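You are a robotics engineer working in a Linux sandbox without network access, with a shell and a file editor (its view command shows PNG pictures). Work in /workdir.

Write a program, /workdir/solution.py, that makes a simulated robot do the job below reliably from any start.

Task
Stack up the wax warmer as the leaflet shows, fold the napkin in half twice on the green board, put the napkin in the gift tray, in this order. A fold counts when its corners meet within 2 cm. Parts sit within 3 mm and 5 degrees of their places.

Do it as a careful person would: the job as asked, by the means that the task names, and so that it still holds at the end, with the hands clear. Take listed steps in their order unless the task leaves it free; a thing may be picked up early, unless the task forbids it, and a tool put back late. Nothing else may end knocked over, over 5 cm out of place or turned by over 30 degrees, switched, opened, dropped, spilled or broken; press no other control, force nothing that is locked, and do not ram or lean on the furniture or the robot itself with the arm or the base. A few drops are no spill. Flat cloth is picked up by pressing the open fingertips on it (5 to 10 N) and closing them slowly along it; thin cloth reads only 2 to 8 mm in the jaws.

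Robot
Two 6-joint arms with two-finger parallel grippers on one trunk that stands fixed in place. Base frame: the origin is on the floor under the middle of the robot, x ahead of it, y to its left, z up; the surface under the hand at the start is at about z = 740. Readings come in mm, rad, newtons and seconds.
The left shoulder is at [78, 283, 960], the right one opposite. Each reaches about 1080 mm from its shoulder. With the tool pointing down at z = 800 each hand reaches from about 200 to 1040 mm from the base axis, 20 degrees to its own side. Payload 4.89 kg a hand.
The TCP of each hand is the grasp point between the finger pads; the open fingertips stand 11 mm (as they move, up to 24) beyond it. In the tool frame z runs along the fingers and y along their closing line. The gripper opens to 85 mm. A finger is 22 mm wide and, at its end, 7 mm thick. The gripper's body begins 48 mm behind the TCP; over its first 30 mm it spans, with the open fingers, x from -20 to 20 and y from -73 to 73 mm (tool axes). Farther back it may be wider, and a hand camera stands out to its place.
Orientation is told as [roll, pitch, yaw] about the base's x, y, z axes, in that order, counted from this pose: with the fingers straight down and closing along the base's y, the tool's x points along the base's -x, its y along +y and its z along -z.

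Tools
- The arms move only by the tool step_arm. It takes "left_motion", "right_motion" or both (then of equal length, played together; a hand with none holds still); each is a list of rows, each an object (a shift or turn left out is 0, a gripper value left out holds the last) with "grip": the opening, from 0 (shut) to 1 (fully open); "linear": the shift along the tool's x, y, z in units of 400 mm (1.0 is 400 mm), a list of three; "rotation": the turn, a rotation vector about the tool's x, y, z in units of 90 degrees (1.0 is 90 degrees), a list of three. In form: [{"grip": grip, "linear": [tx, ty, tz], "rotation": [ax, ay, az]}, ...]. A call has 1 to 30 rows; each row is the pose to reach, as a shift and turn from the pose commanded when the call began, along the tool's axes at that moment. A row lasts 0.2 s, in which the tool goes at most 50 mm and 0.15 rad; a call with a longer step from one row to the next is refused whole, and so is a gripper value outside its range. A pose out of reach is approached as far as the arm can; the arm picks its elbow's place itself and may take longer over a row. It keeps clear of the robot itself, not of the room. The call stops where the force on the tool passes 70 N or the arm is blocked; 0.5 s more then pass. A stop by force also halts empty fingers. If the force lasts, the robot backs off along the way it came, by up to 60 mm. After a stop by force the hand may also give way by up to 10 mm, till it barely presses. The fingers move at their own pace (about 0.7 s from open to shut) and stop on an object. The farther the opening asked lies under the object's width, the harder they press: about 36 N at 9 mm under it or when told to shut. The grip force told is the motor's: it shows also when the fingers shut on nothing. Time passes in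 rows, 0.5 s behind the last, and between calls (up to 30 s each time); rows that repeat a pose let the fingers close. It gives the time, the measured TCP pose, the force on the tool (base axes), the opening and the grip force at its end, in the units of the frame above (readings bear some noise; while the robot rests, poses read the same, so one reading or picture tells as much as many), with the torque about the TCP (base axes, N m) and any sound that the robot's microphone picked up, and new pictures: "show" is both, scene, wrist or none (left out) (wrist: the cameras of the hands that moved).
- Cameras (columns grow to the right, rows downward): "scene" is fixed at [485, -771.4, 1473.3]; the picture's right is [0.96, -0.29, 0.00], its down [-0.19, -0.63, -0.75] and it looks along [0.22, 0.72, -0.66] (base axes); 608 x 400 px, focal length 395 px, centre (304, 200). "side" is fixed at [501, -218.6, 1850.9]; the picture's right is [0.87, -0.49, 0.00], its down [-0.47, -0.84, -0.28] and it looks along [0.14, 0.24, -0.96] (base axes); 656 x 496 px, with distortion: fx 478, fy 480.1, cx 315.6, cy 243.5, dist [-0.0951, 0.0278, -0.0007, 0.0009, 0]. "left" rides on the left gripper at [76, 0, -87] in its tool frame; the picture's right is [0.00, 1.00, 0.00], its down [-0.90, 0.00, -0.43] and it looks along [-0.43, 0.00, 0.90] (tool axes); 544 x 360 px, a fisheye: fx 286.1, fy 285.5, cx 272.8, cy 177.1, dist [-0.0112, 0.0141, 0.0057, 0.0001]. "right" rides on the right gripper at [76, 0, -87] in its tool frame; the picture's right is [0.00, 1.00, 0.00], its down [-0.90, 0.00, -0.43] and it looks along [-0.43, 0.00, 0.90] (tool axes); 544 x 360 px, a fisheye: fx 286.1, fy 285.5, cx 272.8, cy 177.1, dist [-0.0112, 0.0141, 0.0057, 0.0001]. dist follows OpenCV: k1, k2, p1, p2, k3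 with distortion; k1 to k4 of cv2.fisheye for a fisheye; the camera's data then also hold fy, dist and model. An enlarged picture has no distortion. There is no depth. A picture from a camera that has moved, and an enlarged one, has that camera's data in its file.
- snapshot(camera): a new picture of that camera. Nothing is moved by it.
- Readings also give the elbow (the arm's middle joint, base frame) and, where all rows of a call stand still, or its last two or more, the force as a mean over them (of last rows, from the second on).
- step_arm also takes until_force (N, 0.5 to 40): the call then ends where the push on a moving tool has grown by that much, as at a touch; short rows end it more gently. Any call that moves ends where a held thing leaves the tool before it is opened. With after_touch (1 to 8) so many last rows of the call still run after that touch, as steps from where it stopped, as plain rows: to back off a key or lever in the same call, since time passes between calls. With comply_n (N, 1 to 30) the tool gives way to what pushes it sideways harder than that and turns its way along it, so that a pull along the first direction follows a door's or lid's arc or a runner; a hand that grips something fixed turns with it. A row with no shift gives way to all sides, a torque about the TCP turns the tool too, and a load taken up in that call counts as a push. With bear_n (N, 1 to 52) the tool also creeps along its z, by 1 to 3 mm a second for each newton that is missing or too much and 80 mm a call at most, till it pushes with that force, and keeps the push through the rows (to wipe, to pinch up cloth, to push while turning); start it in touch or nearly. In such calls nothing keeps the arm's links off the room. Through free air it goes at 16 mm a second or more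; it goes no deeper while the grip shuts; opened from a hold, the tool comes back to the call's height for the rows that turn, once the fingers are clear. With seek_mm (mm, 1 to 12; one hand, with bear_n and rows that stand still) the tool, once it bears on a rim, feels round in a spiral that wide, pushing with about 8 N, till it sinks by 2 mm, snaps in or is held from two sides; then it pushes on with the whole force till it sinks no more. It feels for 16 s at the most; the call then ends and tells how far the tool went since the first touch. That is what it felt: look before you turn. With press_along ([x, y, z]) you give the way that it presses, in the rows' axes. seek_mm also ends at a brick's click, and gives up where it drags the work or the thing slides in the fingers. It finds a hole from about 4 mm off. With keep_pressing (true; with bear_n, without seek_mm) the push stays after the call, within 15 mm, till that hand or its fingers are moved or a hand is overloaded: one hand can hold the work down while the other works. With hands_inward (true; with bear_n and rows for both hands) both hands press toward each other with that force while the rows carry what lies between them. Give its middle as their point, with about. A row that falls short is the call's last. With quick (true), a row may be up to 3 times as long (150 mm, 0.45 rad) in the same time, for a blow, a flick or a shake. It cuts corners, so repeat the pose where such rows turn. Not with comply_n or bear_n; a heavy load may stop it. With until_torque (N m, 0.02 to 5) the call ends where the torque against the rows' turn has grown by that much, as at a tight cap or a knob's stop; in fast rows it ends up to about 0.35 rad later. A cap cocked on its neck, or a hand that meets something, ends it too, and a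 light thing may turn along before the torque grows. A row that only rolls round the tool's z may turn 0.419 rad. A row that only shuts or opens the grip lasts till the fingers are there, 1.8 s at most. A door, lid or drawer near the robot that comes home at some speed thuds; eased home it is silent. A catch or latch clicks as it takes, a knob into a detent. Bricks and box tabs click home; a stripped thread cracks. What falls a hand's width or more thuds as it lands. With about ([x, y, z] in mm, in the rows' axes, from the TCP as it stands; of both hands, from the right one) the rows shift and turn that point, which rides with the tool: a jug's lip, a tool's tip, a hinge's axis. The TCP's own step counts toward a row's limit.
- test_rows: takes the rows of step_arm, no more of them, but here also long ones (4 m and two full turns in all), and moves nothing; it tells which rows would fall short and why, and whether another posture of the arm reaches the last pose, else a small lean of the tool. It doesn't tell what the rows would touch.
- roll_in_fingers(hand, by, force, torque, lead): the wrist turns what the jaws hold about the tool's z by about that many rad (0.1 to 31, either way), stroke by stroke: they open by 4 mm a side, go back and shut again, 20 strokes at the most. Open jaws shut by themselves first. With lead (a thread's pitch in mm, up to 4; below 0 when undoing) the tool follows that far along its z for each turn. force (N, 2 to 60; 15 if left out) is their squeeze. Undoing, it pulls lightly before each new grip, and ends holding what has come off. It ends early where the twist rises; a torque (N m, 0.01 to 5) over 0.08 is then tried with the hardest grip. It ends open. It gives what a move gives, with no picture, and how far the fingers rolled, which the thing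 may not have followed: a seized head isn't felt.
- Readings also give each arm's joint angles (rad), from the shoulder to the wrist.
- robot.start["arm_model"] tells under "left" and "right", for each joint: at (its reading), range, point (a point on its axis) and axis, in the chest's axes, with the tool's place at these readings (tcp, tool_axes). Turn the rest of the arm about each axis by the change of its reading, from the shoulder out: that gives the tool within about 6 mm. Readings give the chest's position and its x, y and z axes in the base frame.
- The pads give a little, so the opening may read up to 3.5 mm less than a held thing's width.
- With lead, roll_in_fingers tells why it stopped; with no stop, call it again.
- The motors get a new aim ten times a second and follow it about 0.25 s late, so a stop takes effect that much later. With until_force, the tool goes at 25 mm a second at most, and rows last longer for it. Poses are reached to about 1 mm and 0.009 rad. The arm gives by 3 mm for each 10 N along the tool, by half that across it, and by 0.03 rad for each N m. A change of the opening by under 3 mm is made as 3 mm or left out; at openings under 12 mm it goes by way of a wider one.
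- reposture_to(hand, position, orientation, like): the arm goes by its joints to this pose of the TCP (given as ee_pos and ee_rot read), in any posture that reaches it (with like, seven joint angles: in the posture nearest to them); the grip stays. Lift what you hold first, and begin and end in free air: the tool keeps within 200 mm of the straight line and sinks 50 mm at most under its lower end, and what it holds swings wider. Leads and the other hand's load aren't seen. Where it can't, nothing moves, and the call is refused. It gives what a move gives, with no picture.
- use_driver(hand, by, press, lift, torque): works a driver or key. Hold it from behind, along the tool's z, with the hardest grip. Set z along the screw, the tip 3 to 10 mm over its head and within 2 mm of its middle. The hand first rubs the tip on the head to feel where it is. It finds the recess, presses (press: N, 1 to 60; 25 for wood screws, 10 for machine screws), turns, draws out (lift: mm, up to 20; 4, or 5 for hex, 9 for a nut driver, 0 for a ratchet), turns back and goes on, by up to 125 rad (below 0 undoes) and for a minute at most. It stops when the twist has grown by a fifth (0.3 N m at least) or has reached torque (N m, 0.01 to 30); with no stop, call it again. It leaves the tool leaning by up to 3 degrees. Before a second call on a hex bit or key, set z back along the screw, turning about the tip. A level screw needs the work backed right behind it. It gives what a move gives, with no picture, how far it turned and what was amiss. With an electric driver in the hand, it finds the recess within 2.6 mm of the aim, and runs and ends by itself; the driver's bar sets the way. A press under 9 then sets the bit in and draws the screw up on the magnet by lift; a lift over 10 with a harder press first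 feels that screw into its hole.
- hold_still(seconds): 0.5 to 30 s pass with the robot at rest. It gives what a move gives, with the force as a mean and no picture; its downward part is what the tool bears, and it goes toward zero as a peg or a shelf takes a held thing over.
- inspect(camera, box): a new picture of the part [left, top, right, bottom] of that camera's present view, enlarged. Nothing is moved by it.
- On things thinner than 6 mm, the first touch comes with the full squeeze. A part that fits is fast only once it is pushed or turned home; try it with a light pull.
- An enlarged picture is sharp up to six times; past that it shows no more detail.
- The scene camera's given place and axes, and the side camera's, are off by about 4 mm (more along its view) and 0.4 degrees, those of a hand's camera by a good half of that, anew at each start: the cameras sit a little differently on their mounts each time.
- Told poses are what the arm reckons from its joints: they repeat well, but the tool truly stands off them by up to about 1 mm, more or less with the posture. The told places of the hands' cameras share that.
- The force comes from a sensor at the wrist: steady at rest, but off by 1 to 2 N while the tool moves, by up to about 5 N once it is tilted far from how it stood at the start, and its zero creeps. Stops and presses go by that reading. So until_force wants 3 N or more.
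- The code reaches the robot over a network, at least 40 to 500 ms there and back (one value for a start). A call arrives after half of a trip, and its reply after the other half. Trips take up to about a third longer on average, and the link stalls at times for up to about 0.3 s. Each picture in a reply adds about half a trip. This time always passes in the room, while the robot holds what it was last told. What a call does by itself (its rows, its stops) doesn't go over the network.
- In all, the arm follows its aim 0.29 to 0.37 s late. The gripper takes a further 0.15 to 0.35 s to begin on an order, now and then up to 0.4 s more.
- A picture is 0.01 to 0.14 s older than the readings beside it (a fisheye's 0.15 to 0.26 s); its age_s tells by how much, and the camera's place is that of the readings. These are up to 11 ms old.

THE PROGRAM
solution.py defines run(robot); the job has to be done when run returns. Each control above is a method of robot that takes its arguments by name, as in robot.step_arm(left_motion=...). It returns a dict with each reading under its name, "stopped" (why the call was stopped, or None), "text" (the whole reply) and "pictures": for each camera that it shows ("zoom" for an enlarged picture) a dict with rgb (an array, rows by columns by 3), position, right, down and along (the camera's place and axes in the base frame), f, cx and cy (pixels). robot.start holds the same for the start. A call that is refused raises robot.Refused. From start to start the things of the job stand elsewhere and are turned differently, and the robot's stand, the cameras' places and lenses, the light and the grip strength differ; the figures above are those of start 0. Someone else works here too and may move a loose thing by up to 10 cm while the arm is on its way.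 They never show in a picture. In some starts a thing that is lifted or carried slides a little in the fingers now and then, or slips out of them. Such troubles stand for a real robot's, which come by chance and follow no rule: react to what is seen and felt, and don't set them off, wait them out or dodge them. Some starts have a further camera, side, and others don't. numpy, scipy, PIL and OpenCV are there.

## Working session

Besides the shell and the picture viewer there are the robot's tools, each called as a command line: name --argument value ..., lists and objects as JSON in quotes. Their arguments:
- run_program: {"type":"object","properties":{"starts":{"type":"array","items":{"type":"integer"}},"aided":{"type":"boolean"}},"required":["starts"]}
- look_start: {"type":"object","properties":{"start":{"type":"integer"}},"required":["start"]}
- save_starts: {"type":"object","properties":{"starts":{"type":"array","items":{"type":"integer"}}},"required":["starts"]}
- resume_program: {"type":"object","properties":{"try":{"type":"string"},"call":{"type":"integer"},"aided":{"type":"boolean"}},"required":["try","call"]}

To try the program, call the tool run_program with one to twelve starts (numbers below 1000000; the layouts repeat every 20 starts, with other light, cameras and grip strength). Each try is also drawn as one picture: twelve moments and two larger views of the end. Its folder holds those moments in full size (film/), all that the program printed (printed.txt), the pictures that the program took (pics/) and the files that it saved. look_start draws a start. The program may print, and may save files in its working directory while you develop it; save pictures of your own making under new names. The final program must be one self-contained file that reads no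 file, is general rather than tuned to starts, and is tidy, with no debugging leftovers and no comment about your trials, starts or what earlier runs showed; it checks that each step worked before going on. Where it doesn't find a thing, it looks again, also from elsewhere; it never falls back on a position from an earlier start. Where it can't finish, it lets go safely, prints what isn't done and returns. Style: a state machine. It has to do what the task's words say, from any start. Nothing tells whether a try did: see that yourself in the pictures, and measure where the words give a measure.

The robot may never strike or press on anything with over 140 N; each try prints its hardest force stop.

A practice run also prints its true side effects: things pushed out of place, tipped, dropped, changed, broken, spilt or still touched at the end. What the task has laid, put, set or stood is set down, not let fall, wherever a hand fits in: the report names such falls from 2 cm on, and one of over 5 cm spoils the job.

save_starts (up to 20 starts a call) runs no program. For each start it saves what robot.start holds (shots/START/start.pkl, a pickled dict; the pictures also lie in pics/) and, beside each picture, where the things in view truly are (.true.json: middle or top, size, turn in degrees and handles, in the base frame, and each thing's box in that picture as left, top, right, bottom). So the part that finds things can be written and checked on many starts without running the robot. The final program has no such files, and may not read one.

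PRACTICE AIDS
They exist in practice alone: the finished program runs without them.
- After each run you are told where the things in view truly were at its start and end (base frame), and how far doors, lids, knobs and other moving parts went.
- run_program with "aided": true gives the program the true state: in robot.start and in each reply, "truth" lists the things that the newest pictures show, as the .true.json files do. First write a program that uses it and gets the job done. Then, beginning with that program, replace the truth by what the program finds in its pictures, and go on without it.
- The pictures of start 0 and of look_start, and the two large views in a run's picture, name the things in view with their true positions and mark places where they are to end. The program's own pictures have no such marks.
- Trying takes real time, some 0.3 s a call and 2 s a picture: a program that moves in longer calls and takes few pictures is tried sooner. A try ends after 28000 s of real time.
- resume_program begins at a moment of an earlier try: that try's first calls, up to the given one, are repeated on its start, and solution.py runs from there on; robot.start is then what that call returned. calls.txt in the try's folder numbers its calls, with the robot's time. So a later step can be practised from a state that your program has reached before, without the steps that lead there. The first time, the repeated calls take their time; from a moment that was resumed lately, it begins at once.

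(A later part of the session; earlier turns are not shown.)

```bash
cd /workdir; cat src/g_cloth.py
```

```text
    # ------------------------------------------------------------ looking at the napkin

    def map_from_above(self, hand, centre, half, step=1., height=235):
        """Two looks, since in one the fingers hide the far side."""
        y = max(centre[1], -130) if hand == 'left' else centre[1]
        views = [self.look_from(hand, at((min(centre[0] + dx, 810), y), self.table + height) + self.detour / 3)
                 for dx in (-40, 55)]
        if hand == 'right' and self.tray is None:
            self.rig.cameras[hand].learn_table(views, plane(at(self.board + (225, -150, 0), self.table), 35, 150, 4))
        return FlatMap(views, centre, half, step)

    def find_board(self):
        self.rig.grip(['left'], WIDE)
        middle = at((690, -20) if self.board is None else self.board, self.table + 4)
        board = self.map_from_above('left', middle, 330, 2., 290).outline('board', 'napkin', least=200)
        if board is None:
            return self.find_board
        self.board = board.centre
        return self.find_tray if abs(board.size[0] - board.size[1]) < 20 else self.find_board

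    def see_tray(self):
        middle = self.board - LEFT * 320 if self.tray is None else self.tray.centre
        flat = self.map_from_above('right', at(middle, self.table + 20), 240, 2.)
        tray = flat.outline('tray', least=150)
        if tray is not None:
            self.tray = tray
        return tray

    def find_tray(self):
        self.rig.travel(self.parked('left'), self.safe_level)
        return self.see_napkin if self.see_tray() else self.find_tray

    def see_napkin(self):
        """How the napkin lies on the board says what is to be done next."""
        self.rig.travel(self.parked('right'), self.safe_level)
        middle = self.board if self.napkin is None else self.napkin
        self.flat = self.map_from_above('left', at(middle, self.board[2] + 2), 260)
        napkin = self.flat.outline('napkin')
        if napkin is None:
            self.napkin = None
            return self.see_napkin
        if apart(napkin.centre, middle) > 70:
            self.napkin = napkin.centre
            return self.see_napkin
        self.napkin, self.shape = napkin.centre, napkin
        if self.spread is None:
            self.spread = napkin.size
        halved = tuple(napkin.size < .7 * self.spread)
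        if halved == (False, False):
            return self.first_fold
        if halved == (True, False):
            return self.second_fold
        if halved == (True, True):
            self.done[1:] = STEPS[1:2]
            return self.to_tray if self.smoothed else self.smooth_on_board
        raise GiveUp('the napkin lies crooked')

    # ------------------------------------------------------------ handling cloth

    def press(self, hands, force=7.):
        """Bear on the cloth with the open fingertips."""
        rig = self.rig
        idle = {hand: rig.push(hand) for hand in hands}
        sink = dict.fromkeys(hands, 7.)
        for _ in range(9):
            rig.follow({hand: [(rig.tcp(hand) - UP * sink[hand] * share, rig.axes(hand), None)
                               for share in (1 / 3, 2 / 3, 1, 1, 1)] for hand in hands})
            push = {hand: rig.push(hand) - idle[hand] for hand in hands}
            if all(abs(push[hand] - force) < 1.5 for hand in hands):
                return
            sink = {hand: 2.5 if push[hand] < 1.5 else (force - push[hand]) * .35 for hand in hands}

    def pinch(self, spots, opening):
        """Pinch up the cloth at each hand's (point, axes)."""
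        rig = self.rig
        for height in (45, 6):
            rig.go({hand: (tips_at(point + UP * height, axes), axes, opening) for hand, (point, axes) in spots.items()},
                   dwell=2)
        self.press(spots)
        rig.follow({hand: [(rig.tcp(hand) - rig.axes(hand)[:, 2] * (tip_length(gap) - tip_length(opening)),
                            rig.axes(hand), gap) for gap in closing(opening)] for hand in spots})
        rig.grip(spots, 0, rows=6)
        if self.pinched(spots):
            return True
        self.let_cloth_go(spots)
        return False

    def pinched(self, hands):
        return all(self.rig.gap(hand) > .7 for hand in hands)

    def draw(self, ways):
        """Follow the ways with pinched cloth, going on after a stop as long as the cloth is still held."""
        for _ in range(4):
            if self.rig.follow(ways) is None or not self.pinched(ways):
                break
            hand = next(iter(ways))
            reached = int(np.argmin([length(pose[0] - self.rig.tcp(hand)) for pose in ways[hand]]))
            ways = {hand: way[reached:] for hand, way in ways.items()}

    def let_cloth_go(self, hands, opening=34.):
        rig = self.rig
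        rise = {hand: UP * (2 + opening / 8 * abs(rig.axes(hand)[2, 1])) for hand in hands}
        rig.follow({hand: [(rig.tcp(hand) + rise[hand] * i, rig.axes(hand), opening * i / 4)
                           for i in (1, 2, 3, 4, 4, 4)] for hand in hands})
        rig.shift(hands, UP * 50, step=12)

    def laying_ways(self, starts, run, tilt, last_height):
        """Ways on which a hanging fold is drawn along and lowered, the fingers trailing by tilt."""
        hinge = turn(np.cross(UP, run), tilt)
        shares = np.linspace(0, 1, 25)
        heights = np.interp(shares, [0, .4, 1], [143, 103, last_height])
        return {hand: [(tips_at(point + run * share + UP * height, hinge @ axes), hinge @ axes, None)
                       for share, height in zip(shares, heights)] for hand, (point, axes) in starts.items()}

    def hang_and_lay(self, spots, choices):
        """Lift the pinched line until both halves hang, then lay them along the first ways in reach."""
        rig = self.rig
        ways = next((ways for ways in choices
                     if all(in_reach(hand, *pose[:2]) for hand in ways for pose in ways[hand])), choices[-1])
        for height, step in ((40, 6), (146, 12)):
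            rig.go({hand: (tips_at(point + UP * height, axes), axes, None) for hand, (point, axes) in spots.items()},
                   step=step)
        rig.go({hand: way[0] for hand, way in ways.items()}, step=12, dwell=4)
        self.draw({hand: way[1:] for hand, way in ways.items()})
        self.let_cloth_go(spots)

    # ------------------------------------------------------------ folding

    def first_fold(self):
        """Take the middles of the left and right edges; the fold comes to lie on the far side."""
        napkin, level = self.shape, self.board[2] + 1
        middles = {hand: at(napkin.corner(1, SIDE[hand]) + napkin.corner(-1, SIDE[hand]), 2 * level) / 2
                   for hand in HANDS}
        across = unit(middles['left'] - middles['right'])
        middles = {hand: middles[hand] + napkin.ahead * shift for hand, shift in zip(HANDS, (2.3, .5))}
        spots = {hand: (middle + across * SIDE[hand] * (napkin.edge(middle, across * SIDE[hand]) - 17),
                        down(heading(across))) for hand, middle in middles.items()}
        self.rig.travel({hand: (tips_at(point + UP * 130, axes), axes, None) for hand, (point, axes) in spots.items()},
                        self.safe_level)
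        if self.pinch(spots, 40):
            half = apart(spots['left'][0], spots['right'][0]) / 2
            middle = at((np.clip(480, self.board[0] - 180, self.board[0] - 100), self.board[1] - 15), level)
            starts = {hand: (middle + LEFT * SIDE[hand] * half, down(90)) for hand in HANDS}
            self.hang_and_lay(spots, [self.laying_ways(starts, AHEAD * 150, tilt, 7) for tilt in range(30, -1, -5)])
            self.napkin = middle + AHEAD * 85
        return self.see_napkin

    def second_fold(self):
        """Take both ends of the strip's middle line; the fold comes to lie on the tray's side."""
        rig, strip, level = self.rig, self.shape, self.board[2] + 3
        spots = {}
        for hand, end, inset, lean in (('right', 1, 12, -4), ('left', -1, 19, 24)):
            outward = strip.ahead * end
            inside = self.flat.onto_stripe(strip.centre + outward * (strip.size[0] / 2 - 20), strip.left)
            point = inside + outward * (strip.edge(inside, outward, (-20, 20)) - inset)
            spots[hand] = (at(point, level), down(strip.yaw, lean))
        above = {hand: (tips_at(point + UP * 110, axes), axes, None) for hand, (point, axes) in spots.items()}
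        rig.travel({**above, 'left': (above['left'][0] + LEFT * 200 + UP * 60, *above['left'][1:])}, self.safe_level)
        rig.go(above)
        if self.pinch(spots, 42):
            half = apart(spots['left'][0], spots['right'][0]) / 2
            fold_y = self.tray.centre[1] + 250
            choices = []
            for x in np.linspace(np.clip(self.tray.centre[0], self.board[0] - 85, self.board[0] + 85),
                                 self.board[0] - 85, 12):
                starts = {'right': (at((x + half, fold_y + 190), level - 2), down(0, -4)),
                          'left': (at((x - half, fold_y + 190), level - 2), down(0, 24))}
                choices.append(self.laying_ways(starts, LEFT * -190, 30, 10))
            self.hang_and_lay(spots, choices)
            self.napkin = (rig.tcp('left') + rig.tcp('right')) / 2 + LEFT * 80
            rig.go({'right': (rig.tcp('right') + (0, -150, 100), down(), None),
                    'left': (rig.tcp('left') + UP * 100, down(), None)})
        return self.see_napkin

    def smooth(self, napkin, floor):
        """Stroke the springy folds flat with the shut fingers, which also draws the upper layers even."""
        rig, axes = self.rig, down(napkin.yaw)
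        meeting = at(napkin.centre + napkin.ahead * napkin.edge(napkin.centre, napkin.ahead, (-40, -30))
                     - napkin.left * napkin.edge(napkin.centre, -napkin.left, (30, 40)), floor)
        rig.travel({'right': (tips_at(meeting + UP * 110, axes), axes, 0)}, self.safe_level)
        for stroke in self.STROKES:
            start, end = (meeting + napkin.ahead * x + napkin.left * y for x, y in stroke)
            way = np.linspace(start + UP * 35, end + UP * 2, 12)
            rig.go({'right': (tips_at(way[0], axes), axes, 0)}, dwell=1)
            rig.follow({'right': [(tips_at(point, axes), axes, None) for point in (*way, way[-1], way[-1])]})
            rig.shift(['right'], UP * 45, step=9)
        rig.grip(['right'], WIDE)

    def smooth_on_board(self):
        self.rig.travel(self.parked('left'), self.safe_level)
        self.smooth(self.shape, self.board[2])
        self.smoothed = True
        return self.see_napkin

    # ------------------------------------------------------------ into the tray

    def scoop(self):
        """Slide one finger under the second fold and shut the jaws on all four layers."""
        rig, napkin, opening, roll = self.rig, self.shape, 30, 50
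        axes = turn(napkin.ahead, roll) @ down(napkin.yaw)
        fold = at(napkin.centre - napkin.left * napkin.edge(napkin.centre, -napkin.left, (-10, 0, 10)), self.board[2])
        outside = fold + napkin.left * (opening / 2 * math.cos(math.radians(roll)) - 16)
        rig.travel({'right': (tips_at(outside + UP * 90, axes, opening), axes, opening)}, self.safe_level)
        rig.go({'right': (tips_at(outside + UP * 8, axes, opening), axes, opening)}, dwell=2)
        rig.shift(['right'], -UP * 14, step=3, until_force=3)
        rig.settle()
        rig.shift(['right'], UP * .6, dwell=1)
        rig.shift(['right'], napkin.left * 38, step=5, dwell=2)
        rig.follow({'right': [(rig.tcp('right'), axes, gap) for gap in closing(opening)]})
        rig.grip(['right'], 0)
        return self.pinched(['right'])

    def slip_off(self):
        self.rig.grip(['right'], 22)
        self.rig.shift(['right'], -self.rig.axes('right')[:, 2] * 50, step=8)

    def to_tray(self):
        """Draw the napkin by its second fold over the tray's rim, so that it trails flat behind."""
        rig, napkin = self.rig, self.shape
        rig.travel(self.parked('left'), self.safe_level)
        if not self.see_tray():
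            return self.to_tray
        self.smoothed = False
        if not self.scoop():
            self.slip_off()
            return self.see_napkin
        grip = rig.tcp('right') + rig.axes('right')[:, 2] * tip_length(0)
        goal = at(self.tray.centre - self.tray.left * 62, self.table + 25)
        distance, way = apart(grip, goal), []
        for share in np.linspace(0, 1, int(distance / 9) + 1)[1:]:
            height = np.interp(share * distance, [0, 40, distance - 60, distance],
                               [grip[2], self.table + 56, self.table + 56, goal[2]])
            axes = turn(UP, napkin.yaw + (self.tray.yaw - napkin.yaw) * share) @ turn(AHEAD, 50 - 15 * share) @ down()
            tips = at(grip + (goal - grip) * (min(1, 2 * share), share, 0), height)
            way.append((tips - axes[:, 2] * tip_length(0), axes, None))
        self.draw({'right': way})
        self.slip_off()
        return self.check_tray

    def check_tray(self):
        self.rig.grip(['right'], WIDE)
        flat = self.map_from_above('right', at(self.tray.centre, self.table + 10), 260)
        napkin, tray = flat.outline('napkin'), flat.outline('tray', least=150)
        if napkin is None or tray is None:
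            return self.check_tray
        if tray.overhang(napkin) > 0:
            raise GiveUp('the napkin is not wholly in the tray')
        if not self.smoothed:
            self.smooth(napkin, self.table + 5)
            self.smoothed = True
            return self.check_tray
        self.done.append(STEPS[2])
        return None

    # ------------------------------------------------------------ the end

    def withdraw(self):
        """Set down whatever is still held, and take the hands clear."""
        rig = self.rig
        if self.held is not None:
            self.put_back()
        hands = [hand for hand in HANDS if .7 < rig.gap(hand) < 10]
        if hands:
            rig.shift(hands, UP * (self.table + 45 - min(rig.tcp(hand)[2] for hand in hands)), step=5, until_force=4)
            self.let_cloth_go(hands)
        for hand in HANDS:
            rig.shift([hand], UP * max(0, self.safe_level - rig.tcp(hand)[2]), step=25)
        rig.move({**self.parked('left'), **self.parked('right')})


def run(robot):
    job = Job(robot)
    try:
        job.run()
    except (GiveUp, robot.Refused) as trouble:
        print('Stopped: %s.' % trouble)
    try:
        job.withdraw()
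    except robot.Refused as trouble:
        print('The hands could not be taken clear: %s' % trouble)
    for step in STEPS:
        print('%s: %s' % ('Done' if step in job.done else 'NOT DONE', step))
```

```bash
cd /workdir; cat src/d_flat.py src/e_rig.py
```

```text
# ---------------------------------------------------------------- finding board, napkin and tray

class Outline:
    """A flat, roughly rectangular thing. Its axes are the ones nearest to ahead and left."""

    def __init__(self, points):
        self.points = points
        angle = cv2.minAreaRect(points[:, :2].astype(np.float32))[2]
        self.yaw = (angle + 45) % 90 - 45
        self.ahead, self.left = (turn(UP, self.yaw) @ axis for axis in (AHEAD, LEFT))
        spans = points @ np.array([self.ahead, self.left]).T
        self.size = np.ptp(spans, axis=0)
        middle = spans.min(0) + self.size / 2
        self.centre = self.ahead * middle[0] + self.left * middle[1] + UP * points[0, 2]

    def corner(self, ahead, left):
        return self.points[(self.points @ (self.ahead * ahead + self.left * left)).argmax()]

    def edge(self, start, direction, lanes=(0,)):
        """How far the outline lies from a point along a direction: the mean over lanes to its sides."""
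        along, aside = (self.points - start) @ direction, (self.points - start) @ np.cross(UP, direction)
        off = [np.abs(aside - lane) for lane in lanes]
        return float(np.mean([along[d <= max(2, d.min())].max() for d in off]))

    def overhang(self, inner):
        """How far another outline sticks out over this one's rectangle."""
        spans = np.abs((inner.points - self.centre) @ np.array([self.ahead, self.left]).T)
        return float((spans - self.size / 2).max())


class FlatMap:
    """Views laid over each other as seen from above, each spot sorted by its colour."""
    KINDS = {'pale': (0, 0, 0), 'napkin': NAPKIN_COLOUR, 'board': BOARD_COLOUR, 'tray': TRAY_COLOUR}

    def __init__(self, views, centre, half, step=1.):
        self.grid, self.step = plane(centre, half, half, step), step
        seen = [view.colours(self.grid) for view in views]
        count = sum(shows.astype(np.float32) for _, shows in seen)
        colours = sum(colours * shows[..., None] for colours, shows in seen) / np.maximum(count, 1)[..., None]
        self.colours = cv2.GaussianBlur(colours, (0, 0), 1)
        scores = np.array([likeness(self.colours, colour, (.12, .12, .6)) for colour in self.KINDS.values()])
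        known = (count > 0) & (scores.max(0) > .02)
        pale = (scores.argmax(0) == 0).astype(np.uint8)
        scores[0] *= cv2.morphologyEx(pale, cv2.MORPH_OPEN, self.brush(4))     # two colours blur into a pale seam
        self.kind = np.where(known, scores.argmax(0), -1)

    def brush(self, width):
        return np.ones((int(width / self.step) | 1,) * 2, np.uint8)

    def mask(self, kind):
        return (self.kind == list(self.KINDS).index(kind)).astype(np.uint8)

    def outline(self, *kinds, least=90.):
        """The largest patch of these kinds, with stripes bridged, if it is no smaller than least squared."""
        mask = cv2.morphologyEx(sum(self.mask(kind) for kind in kinds), cv2.MORPH_OPEN, self.brush(5))
        mask = cv2.morphologyEx(mask, cv2.MORPH_CLOSE, self.brush(17))
        rim = max(cv2.findContours(mask, cv2.RETR_EXTERNAL, cv2.CHAIN_APPROX_NONE)[0], key=cv2.contourArea,
                  default=None)
        if rim is None or cv2.contourArea(rim) * self.step ** 2 < least ** 2:
            return None
        return Outline(self.grid[rim[:, 0, 1], rim[:, 0, 0]])

    def onto_stripe(self, point, across):
        """The point, shifted across onto the napkin's stripe if one runs close by."""
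        offsets = self.grid[self.mask('napkin') == 0] - point
        near = (np.abs(offsets @ across) < 22) & (np.abs(offsets @ np.cross(UP, across)) < 4)
        if near.sum() * self.step ** 2 < 20:
            return point
        return point + across * np.median(offsets[near] @ across)


# ---------------------------------------------------------------- the robot

class Rig:
    """Moves and pictures in the base frame. A pose is (TCP, tool axes, opening or None to keep it)."""

    def __init__(self, robot):
        self.robot = robot
        self.readings = dict(robot.start)
        self.cameras = {hand: Camera() for hand in HANDS}
        self.wide = {}                # the last whole picture of each hand's camera

    def call(self, tool, **arguments):
        reply = getattr(self.robot, tool)(**arguments)
        self.readings.update(reply)
        return reply

    def tcp(self, hand):
        return np.array(self.readings[hand + '_ee_pos'], float)

    def axes(self, hand):
        return tool_axes(self.readings[hand + '_ee_rot'])

    def gap(self, hand):
        return self.readings[hand + '_finger_gap']

    def push(self, hand):
        return self.readings[hand + '_wrist_force'][2]

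    def row(self, hand, tcp, axes, gap):
        now = self.axes(hand)
        row = {'linear': (now.T @ (tcp - self.tcp(hand)) / 400).tolist(),
               'rotation': (Rotation.from_matrix(now.T @ axes).as_rotvec() / (math.pi / 2)).tolist()}
        if gap is not None:
            row['grip'] = float(np.clip(gap / WIDE, 0, 1))
        return row

    def follow(self, ways, **options):
        """Run each hand through its poses. Tells why they did not get to the end, or None."""
        for first in range(0, len(next(iter(ways.values()))), 30):
            pieces = {hand: way[first:first + 30] for hand, way in ways.items()}
            rows = {hand + '_motion': [self.row(hand, *pose) for pose in piece] for hand, piece in pieces.items()}
            stopped = self.call('step_arm', **rows, **options)['stopped']
            if stopped:
                return stopped
            if any(length(self.tcp(hand) - piece[-1][0]) > 8 for hand, piece in pieces.items()):
                return 'a hand fell short of its goal'
        return None

    def move(self, goals, step=40., dwell=0, **options):
        """Take each hand straight to its pose. Tells why they did not get there, or None."""
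        turns = {hand: Rotation.from_matrix(axes @ self.axes(hand).T).as_rotvec()
                 for hand, (_, axes, _) in goals.items()}
        count = max(1, *(math.ceil(max(length(goals[hand][0] - self.tcp(hand)) / step, length(turns[hand]) / .12))
                         for hand in goals))
        shares = [min(1, i / count) for i in range(1, count + dwell + 1)]
        return self.follow({hand: [(self.tcp(hand) + (tcp - self.tcp(hand)) * share,
                                    Rotation.from_rotvec(turns[hand] * share).as_matrix() @ self.axes(hand), gap)
                                   for share in shares] for hand, (tcp, _, gap) in goals.items()}, **options)

    def go(self, goals, **options):
        """A move through free air, which has to get there."""
        if self.move(goals, **options):
            trouble = self.move(goals, **options)
            if trouble:
                raise GiveUp(trouble)

    def shift(self, hands, offset, **options):
        return self.move({hand: (self.tcp(hand) + offset, self.axes(hand), None) for hand in hands}, **options)

    def travel(self, goals, level):
        """Rise to a level, cross over and come down to the poses."""
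        low = [hand for hand in goals if self.tcp(hand)[2] < level - 5]
        if low:
            self.go({hand: (at(self.tcp(hand), level), self.axes(hand), None) for hand in low}, step=30)
        self.go({hand: (at(tcp, max(tcp[2], level)), axes, gap) for hand, (tcp, axes, gap) in goals.items()})
        if any(tcp[2] < level - 1 for tcp, _, _ in goals.values()):
            self.go(goals, step=25)

    def grip(self, hands, gap, rows=5):
        self.call('step_arm', **{hand + '_motion': [{'grip': float(np.clip(gap / WIDE, 0, 1))}] * rows
                                 for hand in hands})

    def settle(self):
        self.call('hold_still', seconds=.5)

    def view(self, hand, picture):
        return View(picture, self.tcp(hand), self.axes(hand), self.gap(hand), self.cameras[hand])

    def look(self, hand):
        self.settle()
        self.wide[hand] = self.view(hand, self.call('snapshot', camera=hand)['pictures'][hand])
        return self.wide[hand]

    def zoom(self, hand, point, radius):
        """An enlarged picture of the surroundings of a point."""
        self.settle()
        wide, lens = self.wide[hand], self.wide[hand].picture
        point = wide.tcp + wide.tool @ self.axes(hand).T @ (point - self.tcp(hand))
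        middle, half = wide.project(point), lens['f'] * radius / length(point - wide.eye)
        size = lens['rgb'].shape[1::-1]
        box = np.r_[np.clip(middle - half, 0, np.subtract(size, 40)), np.clip(middle + half, 40, size)]
        return self.view(hand, self.call('inspect', camera=hand, box=[int(x) for x in box])['pictures']['zoom'])

    def feel(self, hand, depth):
        """Sink until something is touched. Gives the height of the shut fingertips there, or None."""
        touched = self.shift([hand], -UP * depth, step=5, until_force=4)
        self.settle()
        return self.tcp(hand)[2] - tip_length(0) if touched else None
```

```bash
cd /workdir; cat src/c_parts.py src/f_job.py
```

```text
# ---------------------------------------------------------------- finding the warmer's parts

ROUND = np.linspace(0, 2 * np.pi, 120, endpoint=False)
SPOKES = np.c_[np.cos(ROUND), np.sin(ROUND), 0 * ROUND]
TANGENTS = np.cross(UP, SPOKES)


def part_scores(views, part, grid, step):
    """For each place of a grid, how well the views show the part's rim and colour standing there."""
    radius, height = part.rims[0]
    reach = int(radius / step) + 4
    x, y = np.mgrid[-reach:reach + 1, -reach:reach + 1] * step
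    r, angle = np.hypot(x, y), np.arctan2(y, x)
    rim = np.exp(-.5 * ((r - radius) / 1.6) ** 2)
    arcs = [rim * np.maximum(np.cos(angle - middle) - .8, 0) for middle in ROUND[::15]]
    face = (r >= part.face[0]) & (r <= part.face[1])

    def mean(image, weights, factor=1.):
        return cv2.filter2D(image.astype(np.float32), -1, (weights * factor / weights.sum()).astype(np.float32))

    total, count = 0., .4
    for view in views:
        colours, shows = view.colours(grid + UP * height)
        smooth = cv2.GaussianBlur(colours, (0, 0), .8)
        dy, dx = (cv2.Sobel(smooth, -1, i, 1 - i, scale=1 / (8 * step)) for i in (1, 0))
        power = (dx * dx + dy * dy).sum(-1) + .01 ** 2
        straight, oblique = (dx * dx - dy * dy).sum(-1) / power, (2 * dx * dy).sum(-1) / power
        pieces = [mean(straight, arc, np.cos(2 * angle)) + mean(oblique, arc, np.sin(2 * angle)) for arc in arcs]
        outline = np.sort(pieces, axis=0)[:4].mean(0)
        colour = np.abs(mean(likeness(colours, part.colour), face)) ** .7
        slant = np.linalg.norm((grid - view.eye)[..., :2], axis=-1) / (view.eye[2] - TABLE)
        weight = (mean(shows, rim) > .9) / (1 + slant ** 4)
        total = total + weight * np.maximum(outline, 0) * colour
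        count = count + weight
    return total / count


def find_parts(views, wanted, known, centre, half, lifts=(0,), least=.15):
    """Places of the wanted parts in a square or so much above it, none of them inside a known part."""
    step = 2.
    grids = np.array([plane(centre + UP * lift, half, half, step) for lift in lifts])
    found = {}
    for part in (p for p in PLAINEST_FIRST if p in wanted):
        scores = np.array([part_scores(views, part, grid, step) for grid in grids])
        for other, place in {**known, **found}.items():
            beside = np.linalg.norm((grids - place)[..., :2], axis=-1)
            scores[(beside < other.radius + part.radius - 8) & (grids[..., 2] < place[2] + other.height / 3)] = 0
        best = np.unravel_index(scores.argmax(), scores.shape)
        if scores[best] > least:
            found[part] = grids[best]
    return found


def fit_part(view, part, guess, span=6., rise=0., near_half=False):
    """The place near a guess where a part's edges lie best on the picture's, and how well (0 to 1).

    With rise, the height is free by that much, too. near_half is for a part with others on it.
    """
    facing = SPOKES @ (view.eye - guess)
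    edges = [(ring, facing > (-10 if near_half else -np.inf)) for ring in part.rims]
    edges += [(ring, facing > ring[0]) for ring in part.skirts]
    points = np.vstack([SPOKES[seen] * radius + UP * height for (radius, height), seen in edges])
    tangents = np.vstack([TANGENTS[seen] for _, seen in edges])
    scale = view.focal[0] / length(guess + UP * part.height - view.eye)
    fine = np.linspace(-1, 1, 5) if rise else np.zeros(1)
    stages = ((span, .75, np.arange(-rise, rise + 1e-6, 1.5), round(max(1.2, scale * .6), 1)),
              (1., .25, fine * 1.2, 1.2), (.21, .07, fine * .3, 1.2))
    place = guess
    for reach, step, lifts, blur in stages:
        offsets = np.arange(-reach, reach + 1e-6, step)
        places = place + np.array(list(itertools.product(offsets, offsets, lifts)))
        strength, shows = view.edges(places[:, None] + points, tangents, blur)
        best = strength.sum(1).argmax()
        place = places[best]
    return place, float(strength[best].sum() / max(shows[best].sum(), len(points) / 3))


def solve_mount(views, foot):
    """The camera's true seat on the hand and the foot's place, from views of the foot from all round."""
    seen = [(fit_part(v, FOOT, foot, 9, 9)[0] - v.eye) @ v.axes for v in views]

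    def misses(x):
        for view in views:
            view.remount(x[:6])
        off = [(v.eye + v.axes @ d - at(x[6:], foot[2])) / (.1, .1, .4) for v, d in zip(views, seen)]
        return np.r_[np.ravel(off), x[:3] / 2, x[3:6] / .004]

    result = least_squares(misses, np.r_[np.zeros(6), foot[:2]])
    return result.x[:6], at(result.x[6:], foot[2]), float(np.abs(result.fun[:-6]).max())


# ---------------------------------------------------------------- the job

class Job:
    """The state machine: each state does one step, checks it and gives the next state.

    The left hand stacks and does the exact looking; both fold; the right one takes the napkin to the tray.
    """
    MOST_VISITS = 16
    DETOURS = ((0, 0), (45, 60), (-45, -60), (45, -60), (-45, 60))          # of a repeated look
    NUDGES = ((0, 0), (0, 0), (0, 0), (1.5, 0), (-1.5, 0))                  # after landing on a rim
    STROKES = (((-38, 130), (-8, 130)), ((-11, 22), (-11, 0)), ((-11, 50), (-11, 10)))   # from where the folds meet

    def __init__(self, robot):
        self.rig = Rig(robot)
        self.visits = Counter()
        self.attempt = 0
        self.done = []                # steps of the task that are finished
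        self.table = TABLE
        self.foot = None
        self.stack = {FOOT: np.zeros(3)}   # stacked parts, each with its place from the foot's
        self.loose = {}               # places of the others
        self.hover_axes = None
        self.held = None              # place of the held part in the tool's axes
        self.landings = 0
        self.seated = self.has_slid = self.smoothed = False
        self.home = None              # where the held part was taken from
        self.slipped_at = None
        self.board = self.napkin = self.shape = self.flat = self.tray = self.spread = None

    def run(self):
        state = self.find_foot
        while state:
            key = (state.__name__, len(self.stack), len(self.done))
            self.attempt = self.visits[key]
            if self.attempt == self.MOST_VISITS:
                raise GiveUp('no success in the step "%s"' % state.__name__.replace('_', ' '))
            self.visits[key] += 1
            state = state()

    @property
    def part(self):
        """The part whose turn it is."""
        return STACK[len(self.stack)]

    @property
    def perched(self):
        """Whether that part stands on something other than the table."""
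        return self.loose[self.part][2] > self.table + 7

    @property
    def safe_level(self):
        """A height of the TCP at which an empty hand passes over the whole warmer."""
        return self.table + 195

    @property
    def detour(self):
        return at(self.DETOURS[self.attempt % len(self.DETOURS)], 0)

    def parked(self, hand):
        return {hand: (np.array([480, 440 * SIDE[hand], self.table + 270]), down(), WIDE)}

    def look_from(self, hand, point, lean=0.):
        """A picture from high over the table; it does no harm if the hand stops a little short."""
        if self.rig.tcp(hand)[2] < self.safe_level - 5:
            self.rig.shift([hand], UP * (self.safe_level - self.rig.tcp(hand)[2]), step=30)
        self.rig.move({hand: (point, leaned_to_reach(hand, point, down(0, lean)), None)})
        return self.rig.look(hand)

    # ------------------------------------------------------------ finding the parts

    def views_of_parts(self):
        spots = ((600, 520, -10), (600, 360, -10), (600, 200, -10), (810, 200, 0), (810, 360, 0), (810, 520, 0))
        return [self.look_from('left', at((x, y), self.table + 250) + self.detour, lean) for x, y, lean in spots]

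    def find_foot(self):
        self.rig.travel({**self.parked('left'), **self.parked('right')}, self.safe_level)
        views, middle = self.views_of_parts(), at((730, 370), self.table)
        self.rig.cameras['left'].learn_table(views, plane(middle, 180, 180, 6))
        self.foot = find_parts(views, [FOOT], {}, middle, 340).get(FOOT)
        return self.find_foot if self.foot is None else self.calibrate

    def over_foot(self, height, yaw=0., gap=WIDE):
        tcp = self.foot + UP * height
        return {'left': (tcp, leaned_to_reach('left', tcp, down(yaw)), gap)}

    def calibrate(self):
        """Feel the table's height in the foot's recess, and learn how the camera sits on the hand."""
        rig = self.rig
        rig.travel(self.over_foot(125), self.safe_level)
        self.foot, quality = fit_part(rig.look('left'), FOOT, self.foot, 12)
        if quality < .5:
            return self.find_foot
        rig.go(self.over_foot(75, gap=0), step=15, dwell=3)
        floor = rig.feel('left', 65)
        views = []
        rig.go(self.over_foot(120, gap=None))
        rig.grip(['left'], WIDE)
        for height, yaw in ((120, 0), (120, -80), (120, 80), (200, 0)):
            rig.go(self.over_foot(height, yaw))
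            views.append(rig.zoom('left', self.foot + UP * 10, 66))
        if floor is None or fit_part(views[0], FOOT, self.foot, 9, 9)[1] < .5:
            return self.find_foot
        self.table = floor - CUP.seat
        mount, self.foot, misfit = solve_mount(views, at(self.foot, self.table))
        if misfit > 10:
            return self.calibrate
        rig.cameras['left'].mount = mount
        return self.survey

    def find_stack(self, views):
        top = list(self.stack)[-1]
        place = find_parts(views, [top], {}, self.foot + UP * top.seat, 140).get(top)
        if place is not None:
            self.foot = at(place, self.table)

    def survey(self):
        views, wanted = self.views_of_parts(), STACK[len(self.stack):]
        self.find_stack(views)
        self.loose = find_parts(views, wanted, {FOOT: self.foot}, at((730, 340), self.table), 370)
        if self.slipped_at is not None:
            return self.find_fallen
        enough = len(self.loose) == len(wanted) or (self.attempt and self.part in self.loose)
        return self.aim if enough else self.survey

    def find_fallen(self):
        """A part that slipped out may have come to rest on something else."""
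        part, spot = self.part, at(self.slipped_at, self.table)
        views = [self.look_from('left', spot + offset + self.detour / 2 + UP * 215)
                 for offset in ((-30, 0, 0), (60, 0, 0), (20, 70, 0), (20, -70, 0))]
        lifts = np.arange(0, self.slipped_at[2] - self.table + 1, 5)
        beside = {other: place for other, place in self.loose.items() if other is not part}
        place = find_parts(views, [part], {FOOT: self.foot, **beside}, spot, 130, lifts, .1).get(part)
        if place is None and part not in self.loose:
            return self.find_fallen
        self.loose[part] = self.loose[part] if place is None else place
        return self.aim

    # ------------------------------------------------------------ stacking

    def obstacles(self, with_stack=True):
        """All that stands around the part whose turn it is."""
        places = {part: place for part, place in self.loose.items() if part is not self.part}
        if with_stack:
            places.update({part: self.foot + offset for part, offset in self.stack.items()})
        return [(place, part.radius, place[2] + part.height) for part, place in places.items()]

    def grasp_pose(self):
        """The grasp with the most room round the hand, as upright and as straight as will do."""
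        part, place = self.part, self.loose[self.part]
        opening, obstacles = part.width + 22, self.obstacles(apart(place, self.foot) > 10)
        choices = []
        for yaw, lean in itertools.product(range(-90, 91, 10), range(0, 36, 5)):
            axes = down(yaw, lean)
            tcp = tips_at(place + UP * part.hold, axes, part.width)
            ends = ((tcp, axes), (at(tcp, self.safe_level), axes), (at(self.foot, self.safe_level), down(0, lean)))
            if all(in_reach('left', *end) for end in ends):
                room = min(clearance(tcp + hand_points(opening) @ axes.T, obstacles), 12)
                choices.append((room - .04 * abs(yaw) - .3 * lean, tcp, axes, opening, lean))
        if not choices:
            raise GiveUp('the %s is out of reach' % part.name)
        _, tcp, axes, opening, lean = max(choices, key=lambda choice: choice[0])
        self.hover_axes = down(0, lean)
        return tcp, axes, opening

    def aim(self):
        """Look at the part from close above."""
        rig, part, place = self.rig, self.part, self.loose[self.part]
        tcp, axes, _ = self.grasp_pose()
        rig.travel({'left': (at(tcp, place[2] + part.rims[0][1] + 85), axes, WIDE)}, self.safe_level)
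        view = rig.zoom('left', place + UP * part.height / 2, part.radius + 30)
        seen, quality = fit_part(view, part, place, 12, 0 if place[2] == self.table else 4.5)
        if quality < (.3 if self.perched else .45):
            return self.survey
        self.loose[part] = seen
        return self.aim if apart(seen, place) > 9 else self.grasp

    def grasp(self):
        """Come down gently, see that the part is still between the fingers, and take it."""
        rig, part, place, perched = self.rig, self.part, self.loose[self.part], self.perched
        tcp, axes, opening = self.grasp_pose()
        above = {'left': (at(tcp, rig.tcp('left')[2]), axes, opening)}
        if np.trace(axes.T @ rig.axes('left')) < 2.9:
            rig.travel(above, self.safe_level)
        rig.go(above, dwell=2)
        if rig.move({'left': (tcp, axes, None)}, step=10, until_force=5):
            if not perched or rig.tcp('left')[2] > tcp[2] + part.rims[0][1] - part.hold:
                return self.survey
            rig.shift(['left'], UP * 3)
        seen, quality = fit_part(rig.look('left'), part, place, 5)
        if not perched and (quality < .4 or apart(seen, place) > 4):
            return self.survey
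        rig.grip(['left'], part.width - 12)
        if not self.holding():
            rig.grip(['left'], opening)
            return self.survey
        self.held = rig.axes('left').T @ (place - rig.tcp('left')) * (1, 0, 1)
        self.landings, self.slipped_at = 0, None
        if perched:
            return self.set_aside
        self.home = place
        return self.carry

    def holding(self):
        return abs(self.rig.gap('left') - self.part.width) < 4

    def lost_part(self):
        self.slipped_at, self.held = self.held_place(), None
        self.rig.grip(['left'], self.part.width + 12)
        return self.survey

    def hold_at(self, underside, axes):
        return {'left': (underside - axes @ self.held, axes, None)}

    def held_place(self):
        return self.rig.tcp('left') + self.rig.axes('left') @ self.held

    def over_stack(self):
        """Where the held part's underside is when it hovers over the part that is to bear it."""
        bearer = [part for part in self.stack if part.radius > self.part.radius - 4][-1]
        top = max(part.seat + part.height for part in self.stack)
        return at(self.foot + self.stack[bearer] / 2, self.table + top + 8)

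    def carrying_way(self, end, end_axes):
        """Poses that bring the held part to a place: low, and round other things rather than over them."""
        start, axes, obstacles = self.held_place(), self.rig.axes('left'), self.obstacles()
        twist = Rotation.from_matrix(end_axes @ axes.T).as_rotvec()
        shares = np.linspace(0, 1, 61)

        def turned(share):
            return Rotation.from_rotvec(share * twist).as_matrix() @ axes

        hand, rim = hand_points(self.part.width) - self.held, SPOKES[::8] * self.part.radius
        load = np.array([np.vstack([hand @ turned(share).T, rim]) for share in shares])

        def way_by(corner):
            legs = np.cumsum([0, apart(start, corner) + 1e-6, apart(corner, end) + 1e-6])
            way = resample([at(point, self.table + 15) for point in (start, corner, end)], legs, len(shares))
            lift = lift_needed(way[:, None] + load, obstacles)
            return legs[2] * (1 + 4 * np.mean(lift > 0)), way + UP * maximum_filter1d(lift, 3)[:, None]

        known = np.array([start, end, *(place for place, _, _ in obstacles)])
        corners = [(start + end) / 2, *itertools.product(*np.linspace(known.min(0), known.max(0), 9).T[:2])]
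        way = min(map(way_by, corners), key=lambda choice: choice[0])[1]
        way[:, 2] = np.maximum(way[:, 2], (start[2] + 15) * (np.linalg.norm((way - start)[:, :2], axis=1) < 40))
        way = np.c_[np.vstack([start, way, end]), np.r_[0, shares, 1]]
        steps = np.diff(way, axis=0)
        rows = np.cumsum([0, *np.maximum(np.linalg.norm(steps[:, :3], axis=1) / 16, steps[:, 3] * length(twist) / .1)])
        return [(point[:3] - turned(point[3]) @ self.held, turned(point[3]), None)
                for point in resample(way, rows, math.ceil(rows[-1]) + 1)[1:]]

    def carry(self):
        trouble = self.rig.follow({'left': self.carrying_way(self.over_stack(), self.hover_axes)})
        if not self.holding():
            return self.lost_part()
        return self.carry if trouble else self.align

    def put_back(self):
        """Stand the held part where it was taken from. Tells whether it stayed in the fingers till then."""
        rig = self.rig
        rig.follow({'left': self.carrying_way(self.home + UP * 25, rig.axes('left'))})
        if not self.holding():
            return False
        rig.shift(['left'], UP * (self.table - 12 - self.held_place()[2]), step=5, until_force=4)
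        self.loose[self.part], self.held = at(self.held_place(), self.table), None
        rig.grip(['left'], self.part.width + 16)
        return True

    def set_aside(self):
        """A part that may sit askew in the fingers is stood on the table and taken anew."""
        return self.aim if self.put_back() else self.lost_part()

    def align(self):
        """See the held part and the foot in one picture, and bring the one over the other."""
        rig, part = self.rig, self.part
        view = rig.zoom('left', self.held_place() + UP * (part.rims[0][1] / 2 - 20), 72)
        if not self.holding():
            return self.lost_part()
        foot, quality = fit_part(view, FOOT, self.foot, 9, near_half=True)
        if quality < .55:
            self.find_stack([self.look_from('left', self.foot + offset + UP * 260)
                             for offset in (AHEAD * -60, LEFT * 70, LEFT * -70, AHEAD * 70)])
            return self.carry
        self.foot = foot
        free, free_quality = fit_part(view, part, self.held_place(), 7.5, 7.5)
        kept = self.held_place() + view.tool[:, 1] * ((free - self.held_place()) @ view.tool[:, 1])
        self.has_slid = free_quality > fit_part(view, part, kept, 0)[1] + .1
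        self.held = view.tool.T @ ((free if self.has_slid else kept) - view.tcp)
        rig.go(self.hold_at(self.over_stack() + at(self.NUDGES[self.landings], 0), self.hover_axes), dwell=2)
        return self.lower

    def lower(self):
        """Set the part down; the height at which it touches tells whether it is home."""
        rig, part, hover = self.rig, self.part, self.held_place()
        seat = self.table + part.seat
        rig.move(self.hold_at(at(hover, seat - 10), self.hover_axes), step=5, until_force=4)
        rig.settle()
        if not self.holding():
            return self.lost_part()
        high = self.held_place()[2] - seat
        self.seated = abs(high) < 2.8
        self.landings += 1
        wedged = part is DOME and self.landings >= 3 and 0 < high < 9.5 and not self.has_slid
        if high >= 2.8 and not wedged:                # the dome binds in the fingers and drops home once let go
            rig.move(self.hold_at(hover, self.hover_axes), step=10)
            return self.align if self.landings < len(self.NUDGES) else self.set_aside
        rig.grip(['left'], part.width + 12)
        self.held = None
        rig.shift(['left'], UP * (part.height + 15), step=15)
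        return self.check

    def see_on_stack(self, part, rise):
        """A part's place from the foot's, or None if it does not show on the stack."""
        seat = self.foot + UP * part.seat
        self.rig.go(self.over_foot(part.seat + part.rims[0][1] + 85), step=25)
        view = self.rig.zoom('left', seat - UP * part.seat / 4, 72)
        foot, foot_quality = fit_part(view, FOOT, self.foot, 9, near_half=True)
        place, quality = fit_part(view, part, foot + UP * part.seat, 6, rise)
        if min(foot_quality, quality + .1) < .55:
            return None
        self.foot = foot
        return place - foot

    def check(self):
        part = self.part
        offset = self.see_on_stack(part, 0 if self.seated else 7.5)
        if offset is None:
            return self.survey
        if length(offset[:2]) > 2.2 + .3 * self.attempt or offset[2] > part.seat + 2.8:
            self.loose[part] = self.foot + offset
            return self.grasp
        self.stack[part] = offset
        del self.loose[part]
        if len(self.stack) < len(STACK):
            return self.aim if self.part in self.loose else self.survey
        self.done.append(STEPS[0])
        return self.find_board
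```

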